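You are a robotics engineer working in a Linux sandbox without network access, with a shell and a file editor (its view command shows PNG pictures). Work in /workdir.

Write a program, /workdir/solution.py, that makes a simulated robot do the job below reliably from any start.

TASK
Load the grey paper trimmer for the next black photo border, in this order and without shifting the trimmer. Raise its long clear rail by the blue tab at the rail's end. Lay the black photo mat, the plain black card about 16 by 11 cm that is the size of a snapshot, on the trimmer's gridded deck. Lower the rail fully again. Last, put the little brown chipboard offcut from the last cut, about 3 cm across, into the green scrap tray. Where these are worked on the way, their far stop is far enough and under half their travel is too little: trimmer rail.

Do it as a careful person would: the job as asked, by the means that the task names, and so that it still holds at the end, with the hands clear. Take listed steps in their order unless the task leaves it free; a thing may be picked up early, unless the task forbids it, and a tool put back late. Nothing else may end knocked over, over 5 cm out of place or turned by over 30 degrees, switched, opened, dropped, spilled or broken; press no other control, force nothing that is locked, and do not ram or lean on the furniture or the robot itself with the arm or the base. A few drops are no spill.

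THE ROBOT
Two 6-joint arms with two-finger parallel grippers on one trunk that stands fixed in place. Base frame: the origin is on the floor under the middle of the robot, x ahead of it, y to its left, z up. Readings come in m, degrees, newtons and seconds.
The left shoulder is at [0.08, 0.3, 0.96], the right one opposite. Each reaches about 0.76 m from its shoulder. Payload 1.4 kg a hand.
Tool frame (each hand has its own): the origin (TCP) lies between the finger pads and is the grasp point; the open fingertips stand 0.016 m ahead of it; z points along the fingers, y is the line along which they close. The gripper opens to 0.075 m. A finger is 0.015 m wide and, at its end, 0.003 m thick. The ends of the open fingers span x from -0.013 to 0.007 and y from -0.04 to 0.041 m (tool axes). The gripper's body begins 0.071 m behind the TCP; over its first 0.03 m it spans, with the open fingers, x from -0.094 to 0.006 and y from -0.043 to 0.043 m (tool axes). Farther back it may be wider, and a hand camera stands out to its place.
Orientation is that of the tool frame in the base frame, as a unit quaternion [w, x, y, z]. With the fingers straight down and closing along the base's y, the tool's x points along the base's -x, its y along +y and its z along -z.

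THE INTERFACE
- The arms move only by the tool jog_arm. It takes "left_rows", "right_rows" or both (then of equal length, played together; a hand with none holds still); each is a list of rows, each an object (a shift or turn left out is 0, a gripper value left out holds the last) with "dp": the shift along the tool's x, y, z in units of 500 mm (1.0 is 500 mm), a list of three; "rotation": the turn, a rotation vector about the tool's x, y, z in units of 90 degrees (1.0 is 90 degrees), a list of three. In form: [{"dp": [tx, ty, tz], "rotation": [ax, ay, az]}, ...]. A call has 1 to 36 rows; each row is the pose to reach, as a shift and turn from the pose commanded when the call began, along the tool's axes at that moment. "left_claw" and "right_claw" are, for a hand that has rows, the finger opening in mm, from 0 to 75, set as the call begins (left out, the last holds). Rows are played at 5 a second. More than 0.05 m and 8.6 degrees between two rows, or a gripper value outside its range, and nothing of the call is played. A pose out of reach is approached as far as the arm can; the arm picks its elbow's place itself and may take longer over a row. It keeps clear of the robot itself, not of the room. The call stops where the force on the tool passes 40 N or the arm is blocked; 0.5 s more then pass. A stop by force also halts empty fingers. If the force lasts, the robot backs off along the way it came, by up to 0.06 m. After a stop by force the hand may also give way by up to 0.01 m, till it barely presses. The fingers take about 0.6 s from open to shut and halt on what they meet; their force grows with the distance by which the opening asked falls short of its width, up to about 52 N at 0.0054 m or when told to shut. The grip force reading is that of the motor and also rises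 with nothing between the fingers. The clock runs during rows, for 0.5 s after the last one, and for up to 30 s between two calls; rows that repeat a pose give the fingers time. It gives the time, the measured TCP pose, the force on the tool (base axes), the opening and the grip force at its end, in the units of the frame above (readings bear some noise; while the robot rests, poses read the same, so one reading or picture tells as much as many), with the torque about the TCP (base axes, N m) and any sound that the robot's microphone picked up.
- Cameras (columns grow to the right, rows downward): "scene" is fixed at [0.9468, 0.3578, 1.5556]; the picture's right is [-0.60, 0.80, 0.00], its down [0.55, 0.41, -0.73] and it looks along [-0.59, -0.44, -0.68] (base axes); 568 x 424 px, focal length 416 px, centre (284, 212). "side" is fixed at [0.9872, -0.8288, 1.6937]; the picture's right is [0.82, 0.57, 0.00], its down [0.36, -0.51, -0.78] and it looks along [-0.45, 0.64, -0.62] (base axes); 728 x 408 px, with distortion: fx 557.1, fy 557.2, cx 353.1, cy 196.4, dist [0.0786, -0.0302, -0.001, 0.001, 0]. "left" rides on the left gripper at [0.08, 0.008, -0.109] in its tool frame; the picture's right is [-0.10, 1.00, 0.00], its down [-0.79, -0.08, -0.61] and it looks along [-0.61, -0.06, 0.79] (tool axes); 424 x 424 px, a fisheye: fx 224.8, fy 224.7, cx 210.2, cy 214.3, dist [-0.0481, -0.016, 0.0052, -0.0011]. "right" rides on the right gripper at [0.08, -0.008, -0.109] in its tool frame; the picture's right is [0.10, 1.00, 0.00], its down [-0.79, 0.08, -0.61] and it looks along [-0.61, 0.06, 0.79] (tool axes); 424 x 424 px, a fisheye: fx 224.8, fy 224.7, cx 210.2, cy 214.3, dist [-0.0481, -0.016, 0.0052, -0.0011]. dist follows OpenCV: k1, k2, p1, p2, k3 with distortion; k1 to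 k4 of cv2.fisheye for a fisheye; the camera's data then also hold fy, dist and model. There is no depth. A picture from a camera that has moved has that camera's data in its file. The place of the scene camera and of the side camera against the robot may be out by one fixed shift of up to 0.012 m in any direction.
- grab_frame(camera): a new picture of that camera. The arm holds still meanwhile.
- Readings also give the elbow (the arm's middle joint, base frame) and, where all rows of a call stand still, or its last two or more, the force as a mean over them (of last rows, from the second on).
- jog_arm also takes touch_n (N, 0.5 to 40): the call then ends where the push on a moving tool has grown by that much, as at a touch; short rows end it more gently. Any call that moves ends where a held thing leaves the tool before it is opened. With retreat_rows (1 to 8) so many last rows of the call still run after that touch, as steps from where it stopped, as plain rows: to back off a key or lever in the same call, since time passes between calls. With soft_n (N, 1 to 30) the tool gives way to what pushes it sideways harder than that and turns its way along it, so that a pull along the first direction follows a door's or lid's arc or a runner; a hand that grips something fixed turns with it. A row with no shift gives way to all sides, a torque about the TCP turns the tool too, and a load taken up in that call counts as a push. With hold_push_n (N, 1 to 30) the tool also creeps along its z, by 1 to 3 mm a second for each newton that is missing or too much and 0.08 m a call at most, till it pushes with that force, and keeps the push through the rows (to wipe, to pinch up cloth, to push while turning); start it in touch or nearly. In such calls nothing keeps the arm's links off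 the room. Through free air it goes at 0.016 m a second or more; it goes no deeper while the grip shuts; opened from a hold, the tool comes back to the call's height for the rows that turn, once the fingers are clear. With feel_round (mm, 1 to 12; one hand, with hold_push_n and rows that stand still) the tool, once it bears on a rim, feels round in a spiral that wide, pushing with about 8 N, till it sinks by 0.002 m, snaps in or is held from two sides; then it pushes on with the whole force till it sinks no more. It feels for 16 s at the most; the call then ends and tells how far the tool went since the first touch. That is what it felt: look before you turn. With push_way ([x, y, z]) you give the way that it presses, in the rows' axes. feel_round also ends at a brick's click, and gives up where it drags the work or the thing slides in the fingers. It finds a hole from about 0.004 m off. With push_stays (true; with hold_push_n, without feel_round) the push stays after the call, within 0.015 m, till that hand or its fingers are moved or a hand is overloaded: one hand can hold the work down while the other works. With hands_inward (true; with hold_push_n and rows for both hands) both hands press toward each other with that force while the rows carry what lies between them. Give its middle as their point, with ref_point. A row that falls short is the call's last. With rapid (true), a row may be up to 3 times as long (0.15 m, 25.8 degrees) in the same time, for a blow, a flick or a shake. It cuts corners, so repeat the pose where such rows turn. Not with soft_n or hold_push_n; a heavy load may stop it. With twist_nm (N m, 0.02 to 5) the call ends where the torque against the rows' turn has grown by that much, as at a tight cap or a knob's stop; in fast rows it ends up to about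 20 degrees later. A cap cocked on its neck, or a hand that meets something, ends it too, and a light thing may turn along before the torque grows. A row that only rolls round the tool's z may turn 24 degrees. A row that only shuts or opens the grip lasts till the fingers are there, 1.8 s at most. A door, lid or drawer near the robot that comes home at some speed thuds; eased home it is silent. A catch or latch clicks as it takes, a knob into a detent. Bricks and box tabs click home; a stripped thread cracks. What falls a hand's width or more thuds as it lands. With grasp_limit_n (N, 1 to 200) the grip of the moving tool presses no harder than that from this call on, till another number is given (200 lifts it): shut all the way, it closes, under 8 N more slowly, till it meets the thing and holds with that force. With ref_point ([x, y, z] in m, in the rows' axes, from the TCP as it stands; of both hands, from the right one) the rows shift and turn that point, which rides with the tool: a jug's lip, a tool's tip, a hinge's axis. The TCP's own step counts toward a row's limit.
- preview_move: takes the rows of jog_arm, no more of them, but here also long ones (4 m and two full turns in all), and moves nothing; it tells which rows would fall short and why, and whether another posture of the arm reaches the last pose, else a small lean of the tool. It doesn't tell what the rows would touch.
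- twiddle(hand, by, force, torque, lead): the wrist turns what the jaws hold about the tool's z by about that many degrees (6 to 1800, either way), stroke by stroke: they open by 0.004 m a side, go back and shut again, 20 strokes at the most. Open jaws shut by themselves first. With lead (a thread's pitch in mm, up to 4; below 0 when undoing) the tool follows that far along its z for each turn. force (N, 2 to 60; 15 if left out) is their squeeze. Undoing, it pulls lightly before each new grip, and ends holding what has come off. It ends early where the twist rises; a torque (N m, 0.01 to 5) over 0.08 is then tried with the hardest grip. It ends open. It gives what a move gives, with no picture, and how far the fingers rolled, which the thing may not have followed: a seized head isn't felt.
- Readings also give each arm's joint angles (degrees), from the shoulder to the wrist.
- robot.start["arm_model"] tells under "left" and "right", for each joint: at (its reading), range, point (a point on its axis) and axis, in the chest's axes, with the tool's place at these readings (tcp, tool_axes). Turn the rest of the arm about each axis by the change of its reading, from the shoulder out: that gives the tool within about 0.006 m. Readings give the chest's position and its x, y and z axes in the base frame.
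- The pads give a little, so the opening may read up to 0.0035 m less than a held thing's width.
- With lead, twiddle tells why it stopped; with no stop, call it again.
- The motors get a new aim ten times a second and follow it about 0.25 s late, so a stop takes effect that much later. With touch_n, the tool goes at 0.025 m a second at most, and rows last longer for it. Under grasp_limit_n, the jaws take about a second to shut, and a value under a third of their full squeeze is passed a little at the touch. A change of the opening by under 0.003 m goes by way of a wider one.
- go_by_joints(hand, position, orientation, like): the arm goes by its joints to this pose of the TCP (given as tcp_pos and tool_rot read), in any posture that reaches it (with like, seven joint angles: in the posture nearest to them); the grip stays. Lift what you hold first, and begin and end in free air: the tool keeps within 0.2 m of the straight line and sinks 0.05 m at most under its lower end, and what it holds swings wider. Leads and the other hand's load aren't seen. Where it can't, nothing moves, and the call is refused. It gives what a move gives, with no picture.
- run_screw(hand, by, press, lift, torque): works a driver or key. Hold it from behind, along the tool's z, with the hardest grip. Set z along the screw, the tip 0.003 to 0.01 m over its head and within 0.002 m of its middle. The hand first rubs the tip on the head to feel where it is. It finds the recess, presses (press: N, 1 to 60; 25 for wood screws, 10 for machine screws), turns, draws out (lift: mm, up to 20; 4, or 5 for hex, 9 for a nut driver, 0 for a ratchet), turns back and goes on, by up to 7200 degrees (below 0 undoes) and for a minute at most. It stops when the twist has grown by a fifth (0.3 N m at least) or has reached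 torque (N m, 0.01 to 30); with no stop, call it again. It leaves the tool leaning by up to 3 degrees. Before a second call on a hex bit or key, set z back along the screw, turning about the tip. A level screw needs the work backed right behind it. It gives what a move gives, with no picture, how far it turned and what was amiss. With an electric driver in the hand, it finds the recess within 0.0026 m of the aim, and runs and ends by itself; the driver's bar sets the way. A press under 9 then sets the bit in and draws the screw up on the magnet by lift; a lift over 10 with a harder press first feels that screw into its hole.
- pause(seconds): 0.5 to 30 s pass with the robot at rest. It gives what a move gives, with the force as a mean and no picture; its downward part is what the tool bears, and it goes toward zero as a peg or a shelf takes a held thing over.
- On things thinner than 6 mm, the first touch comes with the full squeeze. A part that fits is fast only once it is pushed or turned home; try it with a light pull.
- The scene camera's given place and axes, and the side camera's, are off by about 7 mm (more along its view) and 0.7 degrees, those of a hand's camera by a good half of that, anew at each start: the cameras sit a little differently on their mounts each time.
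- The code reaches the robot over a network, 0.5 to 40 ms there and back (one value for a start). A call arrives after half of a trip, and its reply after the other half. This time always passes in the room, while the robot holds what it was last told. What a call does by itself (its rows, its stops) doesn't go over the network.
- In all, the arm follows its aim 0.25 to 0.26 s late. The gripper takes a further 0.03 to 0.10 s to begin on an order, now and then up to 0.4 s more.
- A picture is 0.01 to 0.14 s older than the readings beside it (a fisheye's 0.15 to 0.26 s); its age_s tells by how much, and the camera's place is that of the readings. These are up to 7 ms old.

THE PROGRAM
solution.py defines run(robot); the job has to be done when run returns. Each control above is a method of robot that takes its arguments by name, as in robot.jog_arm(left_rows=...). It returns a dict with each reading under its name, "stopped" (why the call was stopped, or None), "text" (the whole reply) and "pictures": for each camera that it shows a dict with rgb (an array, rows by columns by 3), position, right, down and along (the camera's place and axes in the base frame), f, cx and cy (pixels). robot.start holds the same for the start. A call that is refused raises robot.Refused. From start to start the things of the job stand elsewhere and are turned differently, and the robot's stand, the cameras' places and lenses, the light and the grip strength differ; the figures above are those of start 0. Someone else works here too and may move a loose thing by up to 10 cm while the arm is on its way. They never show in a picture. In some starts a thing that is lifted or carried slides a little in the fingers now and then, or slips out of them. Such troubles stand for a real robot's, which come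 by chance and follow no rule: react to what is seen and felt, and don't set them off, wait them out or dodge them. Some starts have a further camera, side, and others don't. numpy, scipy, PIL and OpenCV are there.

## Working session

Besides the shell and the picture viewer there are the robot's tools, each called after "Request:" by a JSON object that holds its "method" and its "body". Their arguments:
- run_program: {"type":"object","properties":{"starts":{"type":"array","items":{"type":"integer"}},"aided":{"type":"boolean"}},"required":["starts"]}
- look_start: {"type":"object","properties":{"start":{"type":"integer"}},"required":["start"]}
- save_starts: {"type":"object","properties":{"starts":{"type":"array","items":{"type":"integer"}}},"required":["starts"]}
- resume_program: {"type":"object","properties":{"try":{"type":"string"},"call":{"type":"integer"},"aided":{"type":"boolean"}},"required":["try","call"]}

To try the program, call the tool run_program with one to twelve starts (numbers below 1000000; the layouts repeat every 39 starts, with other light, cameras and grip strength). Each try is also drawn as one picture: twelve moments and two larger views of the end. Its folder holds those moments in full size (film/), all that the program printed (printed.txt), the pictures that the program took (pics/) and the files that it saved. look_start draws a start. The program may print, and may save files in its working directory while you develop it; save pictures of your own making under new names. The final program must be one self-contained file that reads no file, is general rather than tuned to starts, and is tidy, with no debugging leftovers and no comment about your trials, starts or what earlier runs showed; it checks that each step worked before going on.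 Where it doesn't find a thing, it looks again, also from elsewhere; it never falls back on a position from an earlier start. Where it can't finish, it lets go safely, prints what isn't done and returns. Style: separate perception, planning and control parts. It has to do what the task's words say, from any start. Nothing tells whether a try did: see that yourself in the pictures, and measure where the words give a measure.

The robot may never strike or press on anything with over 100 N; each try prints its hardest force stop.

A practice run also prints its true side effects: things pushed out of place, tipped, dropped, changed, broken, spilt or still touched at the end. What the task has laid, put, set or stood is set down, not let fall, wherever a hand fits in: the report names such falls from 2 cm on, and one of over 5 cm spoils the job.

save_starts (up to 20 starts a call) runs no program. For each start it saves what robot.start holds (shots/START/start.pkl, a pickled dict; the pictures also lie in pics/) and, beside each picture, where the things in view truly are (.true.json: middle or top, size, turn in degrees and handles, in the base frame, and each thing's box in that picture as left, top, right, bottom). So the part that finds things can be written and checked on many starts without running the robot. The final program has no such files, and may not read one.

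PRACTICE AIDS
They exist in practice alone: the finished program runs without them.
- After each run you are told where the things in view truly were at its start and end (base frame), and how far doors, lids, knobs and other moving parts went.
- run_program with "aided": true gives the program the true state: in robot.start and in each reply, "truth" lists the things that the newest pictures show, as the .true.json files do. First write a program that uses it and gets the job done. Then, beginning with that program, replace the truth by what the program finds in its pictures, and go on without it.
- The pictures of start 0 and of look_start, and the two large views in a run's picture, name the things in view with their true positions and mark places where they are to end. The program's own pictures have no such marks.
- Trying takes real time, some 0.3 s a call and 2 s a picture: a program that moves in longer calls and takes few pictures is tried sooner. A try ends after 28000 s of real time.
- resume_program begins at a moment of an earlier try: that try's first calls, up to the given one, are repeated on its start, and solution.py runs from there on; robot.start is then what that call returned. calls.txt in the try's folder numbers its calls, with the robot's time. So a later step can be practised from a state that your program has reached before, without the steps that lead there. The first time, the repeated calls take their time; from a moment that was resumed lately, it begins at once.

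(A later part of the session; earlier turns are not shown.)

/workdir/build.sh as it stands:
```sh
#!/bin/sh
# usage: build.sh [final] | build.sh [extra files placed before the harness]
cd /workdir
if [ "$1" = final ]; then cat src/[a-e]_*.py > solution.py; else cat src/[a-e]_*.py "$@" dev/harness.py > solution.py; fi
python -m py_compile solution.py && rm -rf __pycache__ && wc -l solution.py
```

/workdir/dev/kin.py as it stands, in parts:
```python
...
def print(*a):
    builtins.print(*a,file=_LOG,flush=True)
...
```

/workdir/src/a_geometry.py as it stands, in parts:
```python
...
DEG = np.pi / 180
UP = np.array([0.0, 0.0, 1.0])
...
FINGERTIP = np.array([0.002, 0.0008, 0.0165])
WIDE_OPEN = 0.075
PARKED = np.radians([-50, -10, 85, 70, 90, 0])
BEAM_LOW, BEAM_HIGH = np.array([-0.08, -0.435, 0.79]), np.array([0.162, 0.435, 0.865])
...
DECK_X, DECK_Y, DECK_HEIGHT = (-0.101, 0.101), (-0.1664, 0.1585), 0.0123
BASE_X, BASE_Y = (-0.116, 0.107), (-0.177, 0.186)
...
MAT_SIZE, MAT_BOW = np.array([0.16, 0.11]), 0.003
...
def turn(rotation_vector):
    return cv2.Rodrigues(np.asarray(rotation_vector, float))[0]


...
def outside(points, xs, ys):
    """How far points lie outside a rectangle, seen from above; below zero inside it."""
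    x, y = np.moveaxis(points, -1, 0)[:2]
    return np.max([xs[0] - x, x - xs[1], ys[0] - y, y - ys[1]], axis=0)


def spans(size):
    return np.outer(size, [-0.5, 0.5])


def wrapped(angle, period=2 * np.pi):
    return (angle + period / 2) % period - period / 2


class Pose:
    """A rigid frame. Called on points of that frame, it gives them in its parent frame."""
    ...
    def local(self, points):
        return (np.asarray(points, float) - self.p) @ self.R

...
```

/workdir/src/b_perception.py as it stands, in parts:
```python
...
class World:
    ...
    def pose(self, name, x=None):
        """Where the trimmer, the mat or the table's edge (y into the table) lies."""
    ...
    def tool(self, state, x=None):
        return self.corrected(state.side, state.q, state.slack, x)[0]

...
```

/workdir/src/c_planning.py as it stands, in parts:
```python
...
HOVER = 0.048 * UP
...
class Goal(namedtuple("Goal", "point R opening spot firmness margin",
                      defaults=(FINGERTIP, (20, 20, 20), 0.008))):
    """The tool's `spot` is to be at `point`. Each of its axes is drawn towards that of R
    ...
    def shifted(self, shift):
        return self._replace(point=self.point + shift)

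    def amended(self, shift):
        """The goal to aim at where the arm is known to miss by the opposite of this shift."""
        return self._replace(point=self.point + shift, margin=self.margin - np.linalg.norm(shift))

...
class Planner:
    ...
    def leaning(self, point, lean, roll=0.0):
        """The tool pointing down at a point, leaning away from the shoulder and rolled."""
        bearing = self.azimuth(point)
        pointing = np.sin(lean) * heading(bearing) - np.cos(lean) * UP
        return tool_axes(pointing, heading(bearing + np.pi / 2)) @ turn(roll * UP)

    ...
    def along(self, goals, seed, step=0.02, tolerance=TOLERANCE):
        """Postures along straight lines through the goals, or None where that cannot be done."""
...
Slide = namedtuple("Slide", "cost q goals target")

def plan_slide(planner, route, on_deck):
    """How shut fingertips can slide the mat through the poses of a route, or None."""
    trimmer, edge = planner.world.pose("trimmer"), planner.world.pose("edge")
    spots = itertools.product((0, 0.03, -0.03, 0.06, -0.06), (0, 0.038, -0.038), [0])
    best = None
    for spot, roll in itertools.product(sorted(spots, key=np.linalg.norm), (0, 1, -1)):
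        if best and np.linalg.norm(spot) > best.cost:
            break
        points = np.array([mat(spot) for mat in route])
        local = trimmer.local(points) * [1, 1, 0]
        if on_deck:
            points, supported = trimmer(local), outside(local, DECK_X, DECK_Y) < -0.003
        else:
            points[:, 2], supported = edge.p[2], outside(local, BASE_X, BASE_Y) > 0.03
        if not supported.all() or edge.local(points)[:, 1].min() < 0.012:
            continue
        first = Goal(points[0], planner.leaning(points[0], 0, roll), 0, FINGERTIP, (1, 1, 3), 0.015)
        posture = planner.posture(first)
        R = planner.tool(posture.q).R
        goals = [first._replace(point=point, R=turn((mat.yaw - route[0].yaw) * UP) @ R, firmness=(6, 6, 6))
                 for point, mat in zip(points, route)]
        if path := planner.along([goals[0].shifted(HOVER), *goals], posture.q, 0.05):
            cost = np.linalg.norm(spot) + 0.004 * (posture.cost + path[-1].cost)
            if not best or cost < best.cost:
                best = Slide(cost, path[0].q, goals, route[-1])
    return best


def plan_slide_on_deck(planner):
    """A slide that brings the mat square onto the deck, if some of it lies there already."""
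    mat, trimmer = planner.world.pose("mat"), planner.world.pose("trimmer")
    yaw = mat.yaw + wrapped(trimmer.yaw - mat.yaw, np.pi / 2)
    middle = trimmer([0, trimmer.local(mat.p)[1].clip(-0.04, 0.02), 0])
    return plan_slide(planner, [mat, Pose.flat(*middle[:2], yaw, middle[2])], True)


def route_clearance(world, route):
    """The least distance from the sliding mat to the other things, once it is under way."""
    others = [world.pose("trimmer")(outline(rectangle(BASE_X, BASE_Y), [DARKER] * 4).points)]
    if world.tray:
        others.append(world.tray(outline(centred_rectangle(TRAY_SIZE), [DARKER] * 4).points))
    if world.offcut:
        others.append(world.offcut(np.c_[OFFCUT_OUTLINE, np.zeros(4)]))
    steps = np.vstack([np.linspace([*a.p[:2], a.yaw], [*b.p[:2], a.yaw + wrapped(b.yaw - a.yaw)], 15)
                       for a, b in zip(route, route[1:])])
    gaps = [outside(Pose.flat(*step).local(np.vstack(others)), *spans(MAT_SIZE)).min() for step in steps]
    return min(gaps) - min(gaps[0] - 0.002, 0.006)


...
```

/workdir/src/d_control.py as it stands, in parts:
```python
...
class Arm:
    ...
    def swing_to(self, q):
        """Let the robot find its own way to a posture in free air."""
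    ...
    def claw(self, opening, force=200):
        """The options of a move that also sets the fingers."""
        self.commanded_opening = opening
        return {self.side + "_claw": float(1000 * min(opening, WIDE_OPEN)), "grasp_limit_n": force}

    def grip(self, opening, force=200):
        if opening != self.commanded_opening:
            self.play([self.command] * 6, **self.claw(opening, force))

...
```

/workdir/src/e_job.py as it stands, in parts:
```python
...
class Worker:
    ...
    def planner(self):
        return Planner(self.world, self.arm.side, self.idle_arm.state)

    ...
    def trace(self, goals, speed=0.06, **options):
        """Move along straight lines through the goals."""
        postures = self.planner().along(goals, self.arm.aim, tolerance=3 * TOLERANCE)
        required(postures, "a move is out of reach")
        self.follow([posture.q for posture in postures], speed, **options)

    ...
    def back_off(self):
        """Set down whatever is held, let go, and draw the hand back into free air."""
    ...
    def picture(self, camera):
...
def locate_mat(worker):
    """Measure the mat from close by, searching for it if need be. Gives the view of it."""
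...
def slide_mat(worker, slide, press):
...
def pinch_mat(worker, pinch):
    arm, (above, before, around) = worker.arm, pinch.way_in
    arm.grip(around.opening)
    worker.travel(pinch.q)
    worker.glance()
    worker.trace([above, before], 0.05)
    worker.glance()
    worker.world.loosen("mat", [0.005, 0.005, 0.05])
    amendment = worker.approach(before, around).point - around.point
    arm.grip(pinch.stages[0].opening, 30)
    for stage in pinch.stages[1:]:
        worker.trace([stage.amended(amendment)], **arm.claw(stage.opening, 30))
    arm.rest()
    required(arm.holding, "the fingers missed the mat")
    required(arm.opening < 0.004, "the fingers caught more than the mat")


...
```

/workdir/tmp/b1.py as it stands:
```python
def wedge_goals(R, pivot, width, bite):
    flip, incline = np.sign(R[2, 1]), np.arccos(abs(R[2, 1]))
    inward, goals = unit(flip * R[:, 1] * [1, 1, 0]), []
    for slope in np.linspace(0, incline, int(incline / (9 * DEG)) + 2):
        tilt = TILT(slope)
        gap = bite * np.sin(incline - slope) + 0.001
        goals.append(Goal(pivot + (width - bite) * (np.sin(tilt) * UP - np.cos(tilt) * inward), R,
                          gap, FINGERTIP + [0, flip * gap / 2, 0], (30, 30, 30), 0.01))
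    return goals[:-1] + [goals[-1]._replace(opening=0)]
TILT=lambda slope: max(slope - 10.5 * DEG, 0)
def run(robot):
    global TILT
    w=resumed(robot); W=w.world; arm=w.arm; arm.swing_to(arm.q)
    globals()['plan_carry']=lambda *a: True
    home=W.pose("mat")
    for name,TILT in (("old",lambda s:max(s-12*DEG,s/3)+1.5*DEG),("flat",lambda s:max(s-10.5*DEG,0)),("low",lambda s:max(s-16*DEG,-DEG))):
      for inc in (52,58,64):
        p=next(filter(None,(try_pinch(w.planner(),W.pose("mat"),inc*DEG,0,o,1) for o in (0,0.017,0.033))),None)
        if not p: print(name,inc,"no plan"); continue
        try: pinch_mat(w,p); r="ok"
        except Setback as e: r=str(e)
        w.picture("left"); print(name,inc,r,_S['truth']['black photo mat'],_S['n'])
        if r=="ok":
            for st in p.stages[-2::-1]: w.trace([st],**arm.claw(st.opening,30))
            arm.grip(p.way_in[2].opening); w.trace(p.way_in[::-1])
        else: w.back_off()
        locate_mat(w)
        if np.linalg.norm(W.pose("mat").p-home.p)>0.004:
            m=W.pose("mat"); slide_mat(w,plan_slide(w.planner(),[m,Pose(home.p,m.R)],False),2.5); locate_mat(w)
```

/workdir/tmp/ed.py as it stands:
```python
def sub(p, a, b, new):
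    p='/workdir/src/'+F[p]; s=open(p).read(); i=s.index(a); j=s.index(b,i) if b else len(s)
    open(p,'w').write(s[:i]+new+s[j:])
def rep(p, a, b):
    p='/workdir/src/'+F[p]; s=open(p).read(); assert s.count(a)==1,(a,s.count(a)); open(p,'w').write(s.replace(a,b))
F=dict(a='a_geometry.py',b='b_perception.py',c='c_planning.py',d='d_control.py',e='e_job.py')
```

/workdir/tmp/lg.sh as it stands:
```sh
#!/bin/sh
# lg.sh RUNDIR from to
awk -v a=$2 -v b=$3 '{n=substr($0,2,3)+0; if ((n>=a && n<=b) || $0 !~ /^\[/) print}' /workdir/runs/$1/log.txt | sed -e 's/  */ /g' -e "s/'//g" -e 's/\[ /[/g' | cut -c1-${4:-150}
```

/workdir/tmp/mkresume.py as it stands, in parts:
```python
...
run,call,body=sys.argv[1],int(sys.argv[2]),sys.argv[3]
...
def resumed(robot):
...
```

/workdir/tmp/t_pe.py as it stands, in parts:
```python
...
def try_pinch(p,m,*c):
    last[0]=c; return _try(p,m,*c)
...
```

```bash
cd /workdir && tmp/lg.sh 028_start1 139 148 110 | grep "pinch_mat" | cut -d' ' -f1,4-; tmp/lg.sh 028_start1 207 215 110 | grep "pinch_mat"| cut -d' ' -f1,4-; tmp/lg.sh 028_start1 243 248 400 | grep "pinch_mat"| cut -d' ' -f1,4-; tmp/lg.sh 028_start1 273 277 400 | grep "pinch_mat"| cut -d' ' -f1,4-
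```

```text
[139 l tip [-204.3 -118.9 -7. ] miss [-0.2 -0.2 -0.2] F [-1.4, -1.2, 2.5] w 56.8
[140 l tip [-205.8 -112.5 -5. ] miss [-1.6 5.6 1.7] F [-2.4, 3.0, 3.0] w 25.3 2.0 
[141 l tip [-204.8 -114.4 -3.4] miss [-0.8 3.1 2.4] F [0.4, 0.2, -0.2] w 26.8 1.0 
[142 l tip [-203.5 -113.2 4.9] miss [0.5 2.5 1.3] F [-2.0, 1.6, -0.3] w 23.0 0.0 
[143 l tip [-203.3 -110.9 16.3] miss [0.6 1.4 0.2] F [-1.4, 0.6, -2.3] w 17.3 0.2 
[144 l tip [-201.4 -105.8 28. ] miss [2.4 1.1 -0.3] F [0.6, -0.2, -1.8] w 13.3 0.2 
[145 l tip [-199.7 -99.4 40.1] miss [4.2 0.6 0.1] F [1.2, -2.4, -1.3] w 8.6 0.1 
[146 l tip [-200.8 -92.8 50.2] miss [3.1 -1.2 -0.3] F [2.5, -4.1, -1.7] w 6.6 0.0 
[147 l tip [-203.7 -80.8 59. ] miss [0.2 0.7 -1.1] F [1.5, -3.9, -1.4] w 0.0 4.8 
[207 l tip [-203.1 -117.7 -9.6] miss [-0.9 -0.1 -1.1] F [-0.7, -0.9, 1.7] w 55.0
[208 l tip [-204.2 -108.6 -5. ] miss [-1.7 7.5 3.4] F [-0.6, 1.1, 2.4] w 24.8 0.9 
[209 l tip [-203. -109.3 -3.1] miss [-0.8 5.8 4.3] F [1.9, -3.6, -0.2] w 20.4 0.8 
[210 l tip [-202. -110.4 -0.9] miss [0.1 2.9 2.2] F [3.8, -5.0, -0.2] w 20.5 4.1 
[211 l tip [-203.8 -108.7 10.4] miss [-1.9 2.8 0.4] F [1.7, -5.4, -2.0] w 13.4 0.1 
[212 l tip [-205.4 -105.4 21.5] miss [-3.4 2. -1.3] F [0.9, -1.0, -2.1] w 9.0 0.2 
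[213 l tip [-203.3 -99.8 35.3] miss [-1.4 1.4 -0.1] F [1.1, -3.6, -1.3] w 5.3 0.2 
[214 l tip [-203.1 -92.7 46.2] miss [-1.3 0.5 -0.8] F [1.4, -3.8, -0.5] w 1.6 29.3 
[243 l tip [-206.2 -133.4 0. ] miss [-0.8 -0.2 -0.8] F [-0.4, -0.4, 1.8] w 56.0 0.1 
[244 l tip [-206.4 -126.3 -8.1] miss [-1.7 -0.1 -0.4] F [-0.1, 1.7, 1.3] w 56.0 0.0 
[245 l tip [-207.3 -115.6 -2.8] miss [-2.4 10. 5. ] F [-1.7, 1.6, 0.5] w 25.7 2.5 STOP stopped in row 2 (left hand): the held thing left the tool; the commanded pose is now the measured one[57.7 47. 96.1 49.4 123.5 16.3]left joints allow a turn about the tools z of: [140.0, -20.0] stopped in row 2 (left hand): the held thing left the tool; the commanded pose is now the measured
[246 l tip [-205. -123.6 -4.6] miss [-0.4 -0.1 2.2] F [0.6, -0.6, 0.8] w 27.4 0.8 
[247 l tip [-205.9 -120.6 -1.4] miss [-1.2 2.5 2.6] F [-1.3, 4.2, 1.0] w 23.9 0.7 STOP stopped in row 2 (left hand): the held thing left the tool; the commanded pose is now the measured one[57.7 45.8 96.7 48.6 122. 16.9]left joints allow a turn about the tools z of: [140.0, -20.0] stopped in row 2 (left hand): the held thing left the tool; the commanded pose is now the measure
[273 l tip [-208.6 -121.9 -8.1] miss [-1.9 -0.9 -0.8] F [-1.1, -0.5, 1.7] w 57.8 0.0 
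[274 l tip [-209.5 -111. -2.9] miss [-2.7 9. 4.4] F [1.7, -4.9, -0.3] w 31.1 1.0 STOP stopped in row 2 (left hand): the held thing left the tool; the commanded pose is now the measured one[54.9 43.4 100. 45.2 118.4 12.5]left joints allow a turn about the tools z of: [130.0, -110.0] stopped in row 2 (left hand): the held thing left the tool; the commanded pose is now the measure
[275 l tip [-206.6 -116.2 -3.2] miss [0.1 2.3 3.4] F [-0.4, 1.6, 0.8] w 25.3 3.1 
[276 l tip [-207.9 -115.1 -1.1] miss [-1.1 2.9 3.7] F [-2.8, 3.0, 0.5] w 26.6 0.1 STOP stopped in row 2 (left hand): the held thing left the tool; the commanded pose is now the measured one[54.8 43.2 99.2 46.1 117. 12.8]left joints allow a turn about the tools z of: [130.0, -110.0] stopped in row 2 (left hand): the held thing left the tool; the commanded pose is now the measur
```

```bash
cd /workdir/tmp && python - <<'EOF'
from ed import *
sub('c','''    for slope in np.linspace(0, incline''','''        goals.append(Goal(pivot''','''    widest = bite * np.sin(incline)
    for gap in np.linspace(widest, 0, int(widest / LEAST_CLAW_STEP) + 1):
        slope = incline - np.arcsin(gap / bite)
        tilt = max(slope - 12 * DEG, slope / 6) + DEG
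''')
rep('c','''                          gap, FINGERTIP + [0, flip * gap / 2, 0], (30, 30, 30), 0.01))''','''                          gap + 0.001, FINGERTIP + [0, flip * gap / 2, 0], (30, 30, 30), 0.01))''')
rep('a','''WIDE_OPEN = 0.075
''','''WIDE_OPEN, LEAST_CLAW_STEP = 0.075, 0.004
''')
rep('e','''        worker.trace([stage.amended(amendment)], **arm.claw(stage.opening, 30))
''','''        # A move ends early when the wedged mat loses touch with a finger, which does no harm.
        with contextlib.suppress(Setback):
            worker.trace([stage.amended(amendment)], **arm.claw(stage.opening, 30))
''')
open('b1.py','w').write('''def run(robot):
    w=resumed(robot); W=w.world; arm=w.arm; arm.swing_to(arm.q)
    globals()['plan_carry']=lambda *a: True
    home=W.pose("mat")
    for inc in (43,52,56,60,52):
        p=next(filter(None,(try_pinch(w.planner(),W.pose("mat"),inc*DEG,0,o,1) for o in (0,0.017,0.033))),None)
        if not p: print(inc,"no plan"); continue
        was=W.pose("edge").local(W.pose("mat").p)[1]+0.055
        try: pinch_mat(w,p); r="ok"
        except Setback as e: r=str(e)
        w.picture("left"); t=_S['truth']['black photo mat']; h=max(t['cz'])/1e3
        print(inc,r,t,_S['n'],"slip",round(1e3*(W.pose("edge").local(t['centre'])[1]+np.sqrt(0.11**2-h*h)/2-was)))
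        if r=="ok":
            for st in p.stages[-2::-1]:
                with contextlib.suppress(Setback): w.trace([st],**arm.claw(st.opening,30))
            arm.grip(p.way_in[2].opening); w.trace(p.way_in[::-1])
        else: w.back_off()
        locate_mat(w)
        if np.linalg.norm(W.pose("mat").p-home.p)>0.004:
            m=W.pose("mat"); slide_mat(w,plan_slide(w.planner(),[m,Pose(home.p,m.R)],False),2.5); locate_mat(w)
''')
EOF
python mkresume.py 020_start1 53 b1.py
```

```text
1885 solution.py
```

Request:
{"method": "resume_program", "body": {"try": "020_start1", "call": 53, "aided": true}}

```text
start 1: the program ran to its end; ended at 436 s after 160 calls; force stops 0; side effects: none; picture: runs/029_start1/film.png
truly, at the start (base frame, m): trimmer rail middle [0.56, -0.037, 0.774], turned to -0.0 degrees (shut 0.0, open 100.0); black photo mat middle [0.382, 0.198, 0.762], its own corners [[0.287, 0.219, 0.76], [0.396, 0.102, 0.76], [0.477, 0.177, 0.76], [0.368, 0.294, 0.76]], 100% lying open; trimmer deck top [0.528, 0.009, 0.771], turned -45.0 degrees; chipboard offcut middle [0.324, 0.291, 0.761], turned -91.0 degrees; green scrap tray middle [0.536, 0.392, 0.775], turned -139.0 degrees; beach snapshot middle [0.247, 0.361, 0.762], its own corners [[0.157, 0.372, 0.76], [0.271, 0.272, 0.76], [0.338, 0.349, 0.76], [0.224, 0.449, 0.761]], 100% lying open; hills snapshot middle [0.392, 0.463, 0.762], its own corners [[0.304, 0.485, 0.76], [0.405, 0.373, 0.76], [0.481, 0.441, 0.76], [0.38, 0.554, 0.76]], 100% lying open; swing-out ruler middle [0.461, 0.098, 0.768], turned to 0.0 degrees (shut 0.0, open 90.0); rubber brayer middle [0.353, 0.601, 0.772], turned -42.0 degrees; fern card middle [0.685, 0.331, 0.763], its own corners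 [[0.635, 0.291, 0.76], [0.708, 0.272, 0.763], [0.735, 0.37, 0.762], [0.662, 0.39, 0.76]], 100% lying open; journal card middle [0.477, 0.598, 0.761], its own corners [[0.415, 0.585, 0.76], [0.471, 0.534, 0.76], [0.54, 0.61, 0.76], [0.483, 0.661, 0.76]], 100% lying open; width stop middle [0.654, 0.117, 0.779], slid to 0.0 (shut 0.0, open 0.09); paper trimmer middle [0.528, 0.015, 0.77], turned -45.0 degrees; narrow black mat middle [0.562, 0.583, 0.761], its own corners [[0.48, 0.516, 0.76], [0.501, 0.497, 0.76], [0.644, 0.65, 0.76], [0.623, 0.67, 0.76]], 100% lying open; rubber roller middle [0.403, 0.658, 0.776], turned to -0.1 degrees (shut 0.0, open 360.0); black feather die-cut middle [0.758, 0.334, 0.763], turned -25.0 degrees
truly, at the end (base frame, m): trimmer rail middle [0.708, 0.111, 0.971], turned to 98.5 degrees (shut 0.0, open 100.0); black photo mat middle [0.323, 0.095, 0.762], its own corners [[0.228, 0.116, 0.759], [0.338, 0.0, 0.759], [0.418, 0.075, 0.76], [0.309, 0.191, 0.76]], 100% lying open; trimmer deck top [0.528, 0.009, 0.771], turned -45.0 degrees; chipboard offcut middle [0.324, 0.291, 0.761], turned -91.0 degrees; green scrap tray middle [0.536, 0.392, 0.775], turned -139.0 degrees; swing-out ruler middle [0.461, 0.097, 0.768], turned to 0.0 degrees (shut 0.0, open 90.0); beach snapshot middle [0.247, 0.361, 0.762], its own corners [[0.157, 0.372, 0.76], [0.271, 0.272, 0.76], [0.338, 0.349, 0.76], [0.224, 0.449, 0.761]], 100% lying open; paper trimmer middle [0.528, 0.015, 0.77], turned -45.0 degrees; width stop middle [0.654, 0.117, 0.779], slid to 0.0 (shut 0.0, open 0.09); hills snapshot middle [0.392, 0.463, 0.762], its own corners [[0.304, 0.485, 0.76], [0.405, 0.373, 0.76], [0.481, 0.441, 0.76], [0.38, 0.554, 0.76]], 100% lying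 open
truly, parts that move: trimmer rail turns from 0 (shut) to 100 (open) degrees: -0 at the start, -0 to 98.5 on the way, 98.5 at the end; swing-out ruler turns from 0 (shut) to 90 (open) degrees: 0 at the start, 0 to 0 on the way, 0 at the end; width stop slides from 0 (shut) to 90 (open) mm: 0 at the start, 0 to 0 on the way, 0 at the end; rubber roller turns from 0 (shut) to 360 (open) degrees: -0.1 at the start, -0.1 to -0.1 on the way, -0.1 at the end
43 ok {'centre': [0.325, 0.102, 0.787], 'top_z': 0.819, 'yaw': -43, 'cz': [55, 57, 0, 0]} 16 slip 4
52 ok {'centre': [0.33, 0.107, 0.794], 'top_z': 0.834, 'yaw': -46, 'cz': [71, 72, 0, 0]} 41 slip 2
56 ok {'centre': [0.335, 0.113, 0.793], 'top_z': 0.833, 'yaw': -45, 'cz': [73, 68, 0, 0]} 77 slip 12
60 ok {'centre': [0.347, 0.11, 0.796], 'top_z': 0.838, 'yaw': -46, 'cz': [76, 76, 0, 0]} 114 slip 16
52 ok {'centre': [0.332, 0.105, 0.794], 'top_z': 0.834, 'yaw': -47, 'cz': [69, 74, 0, 0]} 150 slip 2
```

```bash
cd /workdir/tmp && python - <<'EOF'
from ed import *
sub('c','def plan_slide(','def route_clearance','''def plan_slide(planner, route, on_deck):
    """How the fingertips can slide the mat through the poses of a route, or None.
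    They are shut, unless they have to turn the mat."""
    trimmer, edge = planner.world.pose("trimmer"), planner.world.pose("edge")
    turning = abs(wrapped(route[-1].yaw - route[0].yaw)) > 8 * DEG
    opening, firmness = (0.04, (2, 20, 2)) if turning else (0, (6, 6, 6))
    spots = [spot for spot in itertools.product((0, 0.03, -0.03, 0.06, -0.06), (0, 0.038, -0.038), [0])
             if outside(np.array(spot), *spans(MAT_SIZE)) < -0.01 - opening / 2]
    best = None
    for spot, roll in itertools.product(sorted(spots, key=np.linalg.norm), (0, 1, -1)):
        if best and np.linalg.norm(spot) > best.cost:
            break
        points = np.array([mat(spot) for mat in route])
        local = trimmer.local(points) * [1, 1, 0]
        if on_deck:
            points, room = trimmer(local), -outside(local, DECK_X, DECK_Y) - 0.003
        else:
            points[:, 2], room = edge.p[2], outside(local, BASE_X, BASE_Y) - 0.03
        if min(room.min(), edge.local(points)[:, 1].min() - 0.012) < opening / 2:
            continue
        first = Goal(points[0], planner.leaning(points[0], 0, roll), opening, FINGERTIP, (1, 1, 3), 0.015)
        posture = planner.posture(first)
        R = first.R if turning else planner.tool(posture.q).R
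        goals = [first._replace(point=point, R=turn((mat.yaw - route[0].yaw) * UP) @ R, firmness=firmness)
                 for point, mat in zip(points, route)]
        if path := planner.along([goals[0].shifted(HOVER), *goals], posture.q, 0.05):
            cost = np.linalg.norm(spot) + 0.004 * (posture.cost + path[-1].cost)
            if not best or cost < best.cost:
                best = Slide(cost, path[0].q, goals, route[-1])
    return best


def plan_slide_on_deck(planner):
    """A slide that brings the mat onto the deck, square if that can be done, provided
    that some of it lies there already. Or None."""
    mat, trimmer = planner.world.pose("mat"), planner.world.pose("trimmer")
    middle = trimmer([0, trimmer.local(mat.p)[1].clip(-0.04, 0.02), 0])
    square = turn(wrapped(trimmer.yaw - mat.yaw, np.pi / 2) * UP) @ mat.R
    return (plan_slide(planner, [mat, Pose(middle, square)], True)
            or plan_slide(planner, [mat, Pose(middle, mat.R)], True))


''')
open('b1.py','w').write('''def run(robot):
    w=resumed(robot); W=w.world; arm=w.arm; arm.swing_to(arm.q)
    def show(): locate_mat(w); print(_S['truth']['black photo mat'],_S['truth']['trimmer deck'],_S['n'])
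    slide_mat(w,plan_slide_on_deck(w.planner()),1.5); show()
    for d in (45,-30,-45):
        m=W.pose("mat"); s=plan_slide(w.planner(),[m,Pose(m.p,turn(d*DEG*UP)@m.R)],True); print(d,s and s.cost)
        if s: slide_mat(w,s,1.5); show()
''')
EOF
python mkresume.py 020_start1 91 b1.py
```

```text
1878 solution.py
```

Request:
{"method": "resume_program", "body": {"try": "020_start1", "call": 91, "aided": true}}

```text
start 1: the program ran to its end; ended at 336 s after 44 calls; force stops 0; side effects: none; picture: runs/030_start1/film.png
truly, at the start (base frame, m): trimmer rail middle [0.56, -0.037, 0.774], turned to -0.0 degrees (shut 0.0, open 100.0); black photo mat middle [0.382, 0.198, 0.762], its own corners [[0.287, 0.219, 0.76], [0.396, 0.102, 0.76], [0.477, 0.177, 0.76], [0.368, 0.294, 0.76]], 100% lying open; trimmer deck top [0.528, 0.009, 0.771], turned -45.0 degrees; chipboard offcut middle [0.324, 0.291, 0.761], turned -91.0 degrees; green scrap tray middle [0.536, 0.392, 0.775], turned -139.0 degrees; beach snapshot middle [0.247, 0.361, 0.762], its own corners [[0.157, 0.372, 0.76], [0.271, 0.272, 0.76], [0.338, 0.349, 0.76], [0.224, 0.449, 0.761]], 100% lying open; hills snapshot middle [0.392, 0.463, 0.762], its own corners [[0.304, 0.485, 0.76], [0.405, 0.373, 0.76], [0.481, 0.441, 0.76], [0.38, 0.554, 0.76]], 100% lying open; swing-out ruler middle [0.461, 0.098, 0.768], turned to 0.0 degrees (shut 0.0, open 90.0); rubber brayer middle [0.353, 0.601, 0.772], turned -42.0 degrees; fern card middle [0.685, 0.331, 0.763], its own corners [[0.635, 0.291, 0.76], [0.708, 0.272, 0.763], [0.735, 0.37, 0.762], [0.662, 0.39, 0.76]], 100% lying open; journal card middle [0.477, 0.598, 0.761], its own corners [[0.415, 0.585, 0.76],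 [0.471, 0.534, 0.76], [0.54, 0.61, 0.76], [0.483, 0.661, 0.76]], 100% lying open; width stop middle [0.654, 0.117, 0.779], slid to 0.0 (shut 0.0, open 0.09); paper trimmer middle [0.528, 0.015, 0.77], turned -45.0 degrees; narrow black mat middle [0.562, 0.583, 0.761], its own corners [[0.48, 0.516, 0.76], [0.501, 0.497, 0.76], [0.644, 0.65, 0.76], [0.623, 0.67, 0.76]], 100% lying open; rubber roller middle [0.403, 0.658, 0.776], turned to -0.1 degrees (shut 0.0, open 360.0); black feather die-cut middle [0.758, 0.334, 0.763], turned -25.0 degrees
truly, at the end (base frame, m): trimmer rail middle [0.712, 0.115, 0.97], turned to 100.0 degrees (shut 0.0, open 100.0); black photo mat middle [0.521, 0.01, 0.773], its own corners [[0.472, 0.094, 0.772], [0.461, -0.066, 0.769], [0.57, -0.074, 0.771], [0.582, 0.086, 0.774]], 100% lying open; trimmer deck top [0.528, 0.011, 0.771], turned -45.0 degrees; chipboard offcut middle [0.324, 0.291, 0.761], turned -91.0 degrees; green scrap tray middle [0.536, 0.392, 0.775], turned -139.0 degrees; paper trimmer middle [0.528, 0.016, 0.77], turned -45.0 degrees; swing-out ruler middle [0.46, 0.1, 0.768], turned to 0.8 degrees (shut 0.0, open 90.0); width stop middle [0.655, 0.117, 0.779], slid to -0.0 (shut 0.0, open 0.09); fern card middle [0.685, 0.331, 0.763], its own corners [[0.635, 0.291, 0.76], [0.708, 0.272, 0.763], [0.735, 0.37, 0.762], [0.662, 0.39, 0.76]], 100% lying open; beach snapshot middle [0.247, 0.361, 0.762], its own corners [[0.157, 0.372, 0.76], [0.271, 0.272, 0.76], [0.338, 0.349, 0.76], [0.224, 0.449, 0.761]], 100% lying open; black feather die-cut middle [0.758, 0.334, 0.763], turned -25.0 degrees; orange wheel-print strip middle [0.863, 0.207, 0.766], its own corners [[0.762, 0.192, 0.765], [0.965, 0.199, 0.766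], [0.964, 0.221, 0.766], [0.762, 0.214, 0.765]], 100% lying open
truly, parts that move: trimmer rail turns from 0 (shut) to 100 (open) degrees: -0 at the start, -0 to 100 on the way, 100 at the end; swing-out ruler turns from 0 (shut) to 90 (open) degrees: 0 at the start, 0 to 0.8 on the way, 0.8 at the end; width stop slides from 0 (shut) to 90 (open) mm: 0 at the start, 0 to 0 on the way, -0 at the end; rubber roller turns from 0 (shut) to 360 (open) degrees: -0.1 at the start, -0.1 to -0.1 on the way, -0.1 at the end
{'centre': [0.525, 0.006, 0.773], 'top_z': 0.776, 'yaw': -95, 'cz': [12, 9, 11, 14]} {'top': [0.528, 0.011, 0.771], 'yaw': -45.0} 14
45 0.00725203033824136
{'centre': [0.522, 0.004, 0.773], 'top_z': 0.776, 'yaw': -94, 'cz': [12, 9, 11, 14]} {'top': [0.528, 0.011, 0.771], 'yaw': -45.0} 24
-30 0.007436089969352305
{'centre': [0.521, 0.007, 0.773], 'top_z': 0.776, 'yaw': -94, 'cz': [12, 9, 11, 14]} {'top': [0.528, 0.011, 0.771], 'yaw': -45.0} 34
-45 0.006775551610231103
{'centre': [0.521, 0.01, 0.773], 'top_z': 0.776, 'yaw': -94, 'cz': [12, 9, 11, 14]} {'top': [0.528, 0.011, 0.771], 'yaw': -45.0} 44
```

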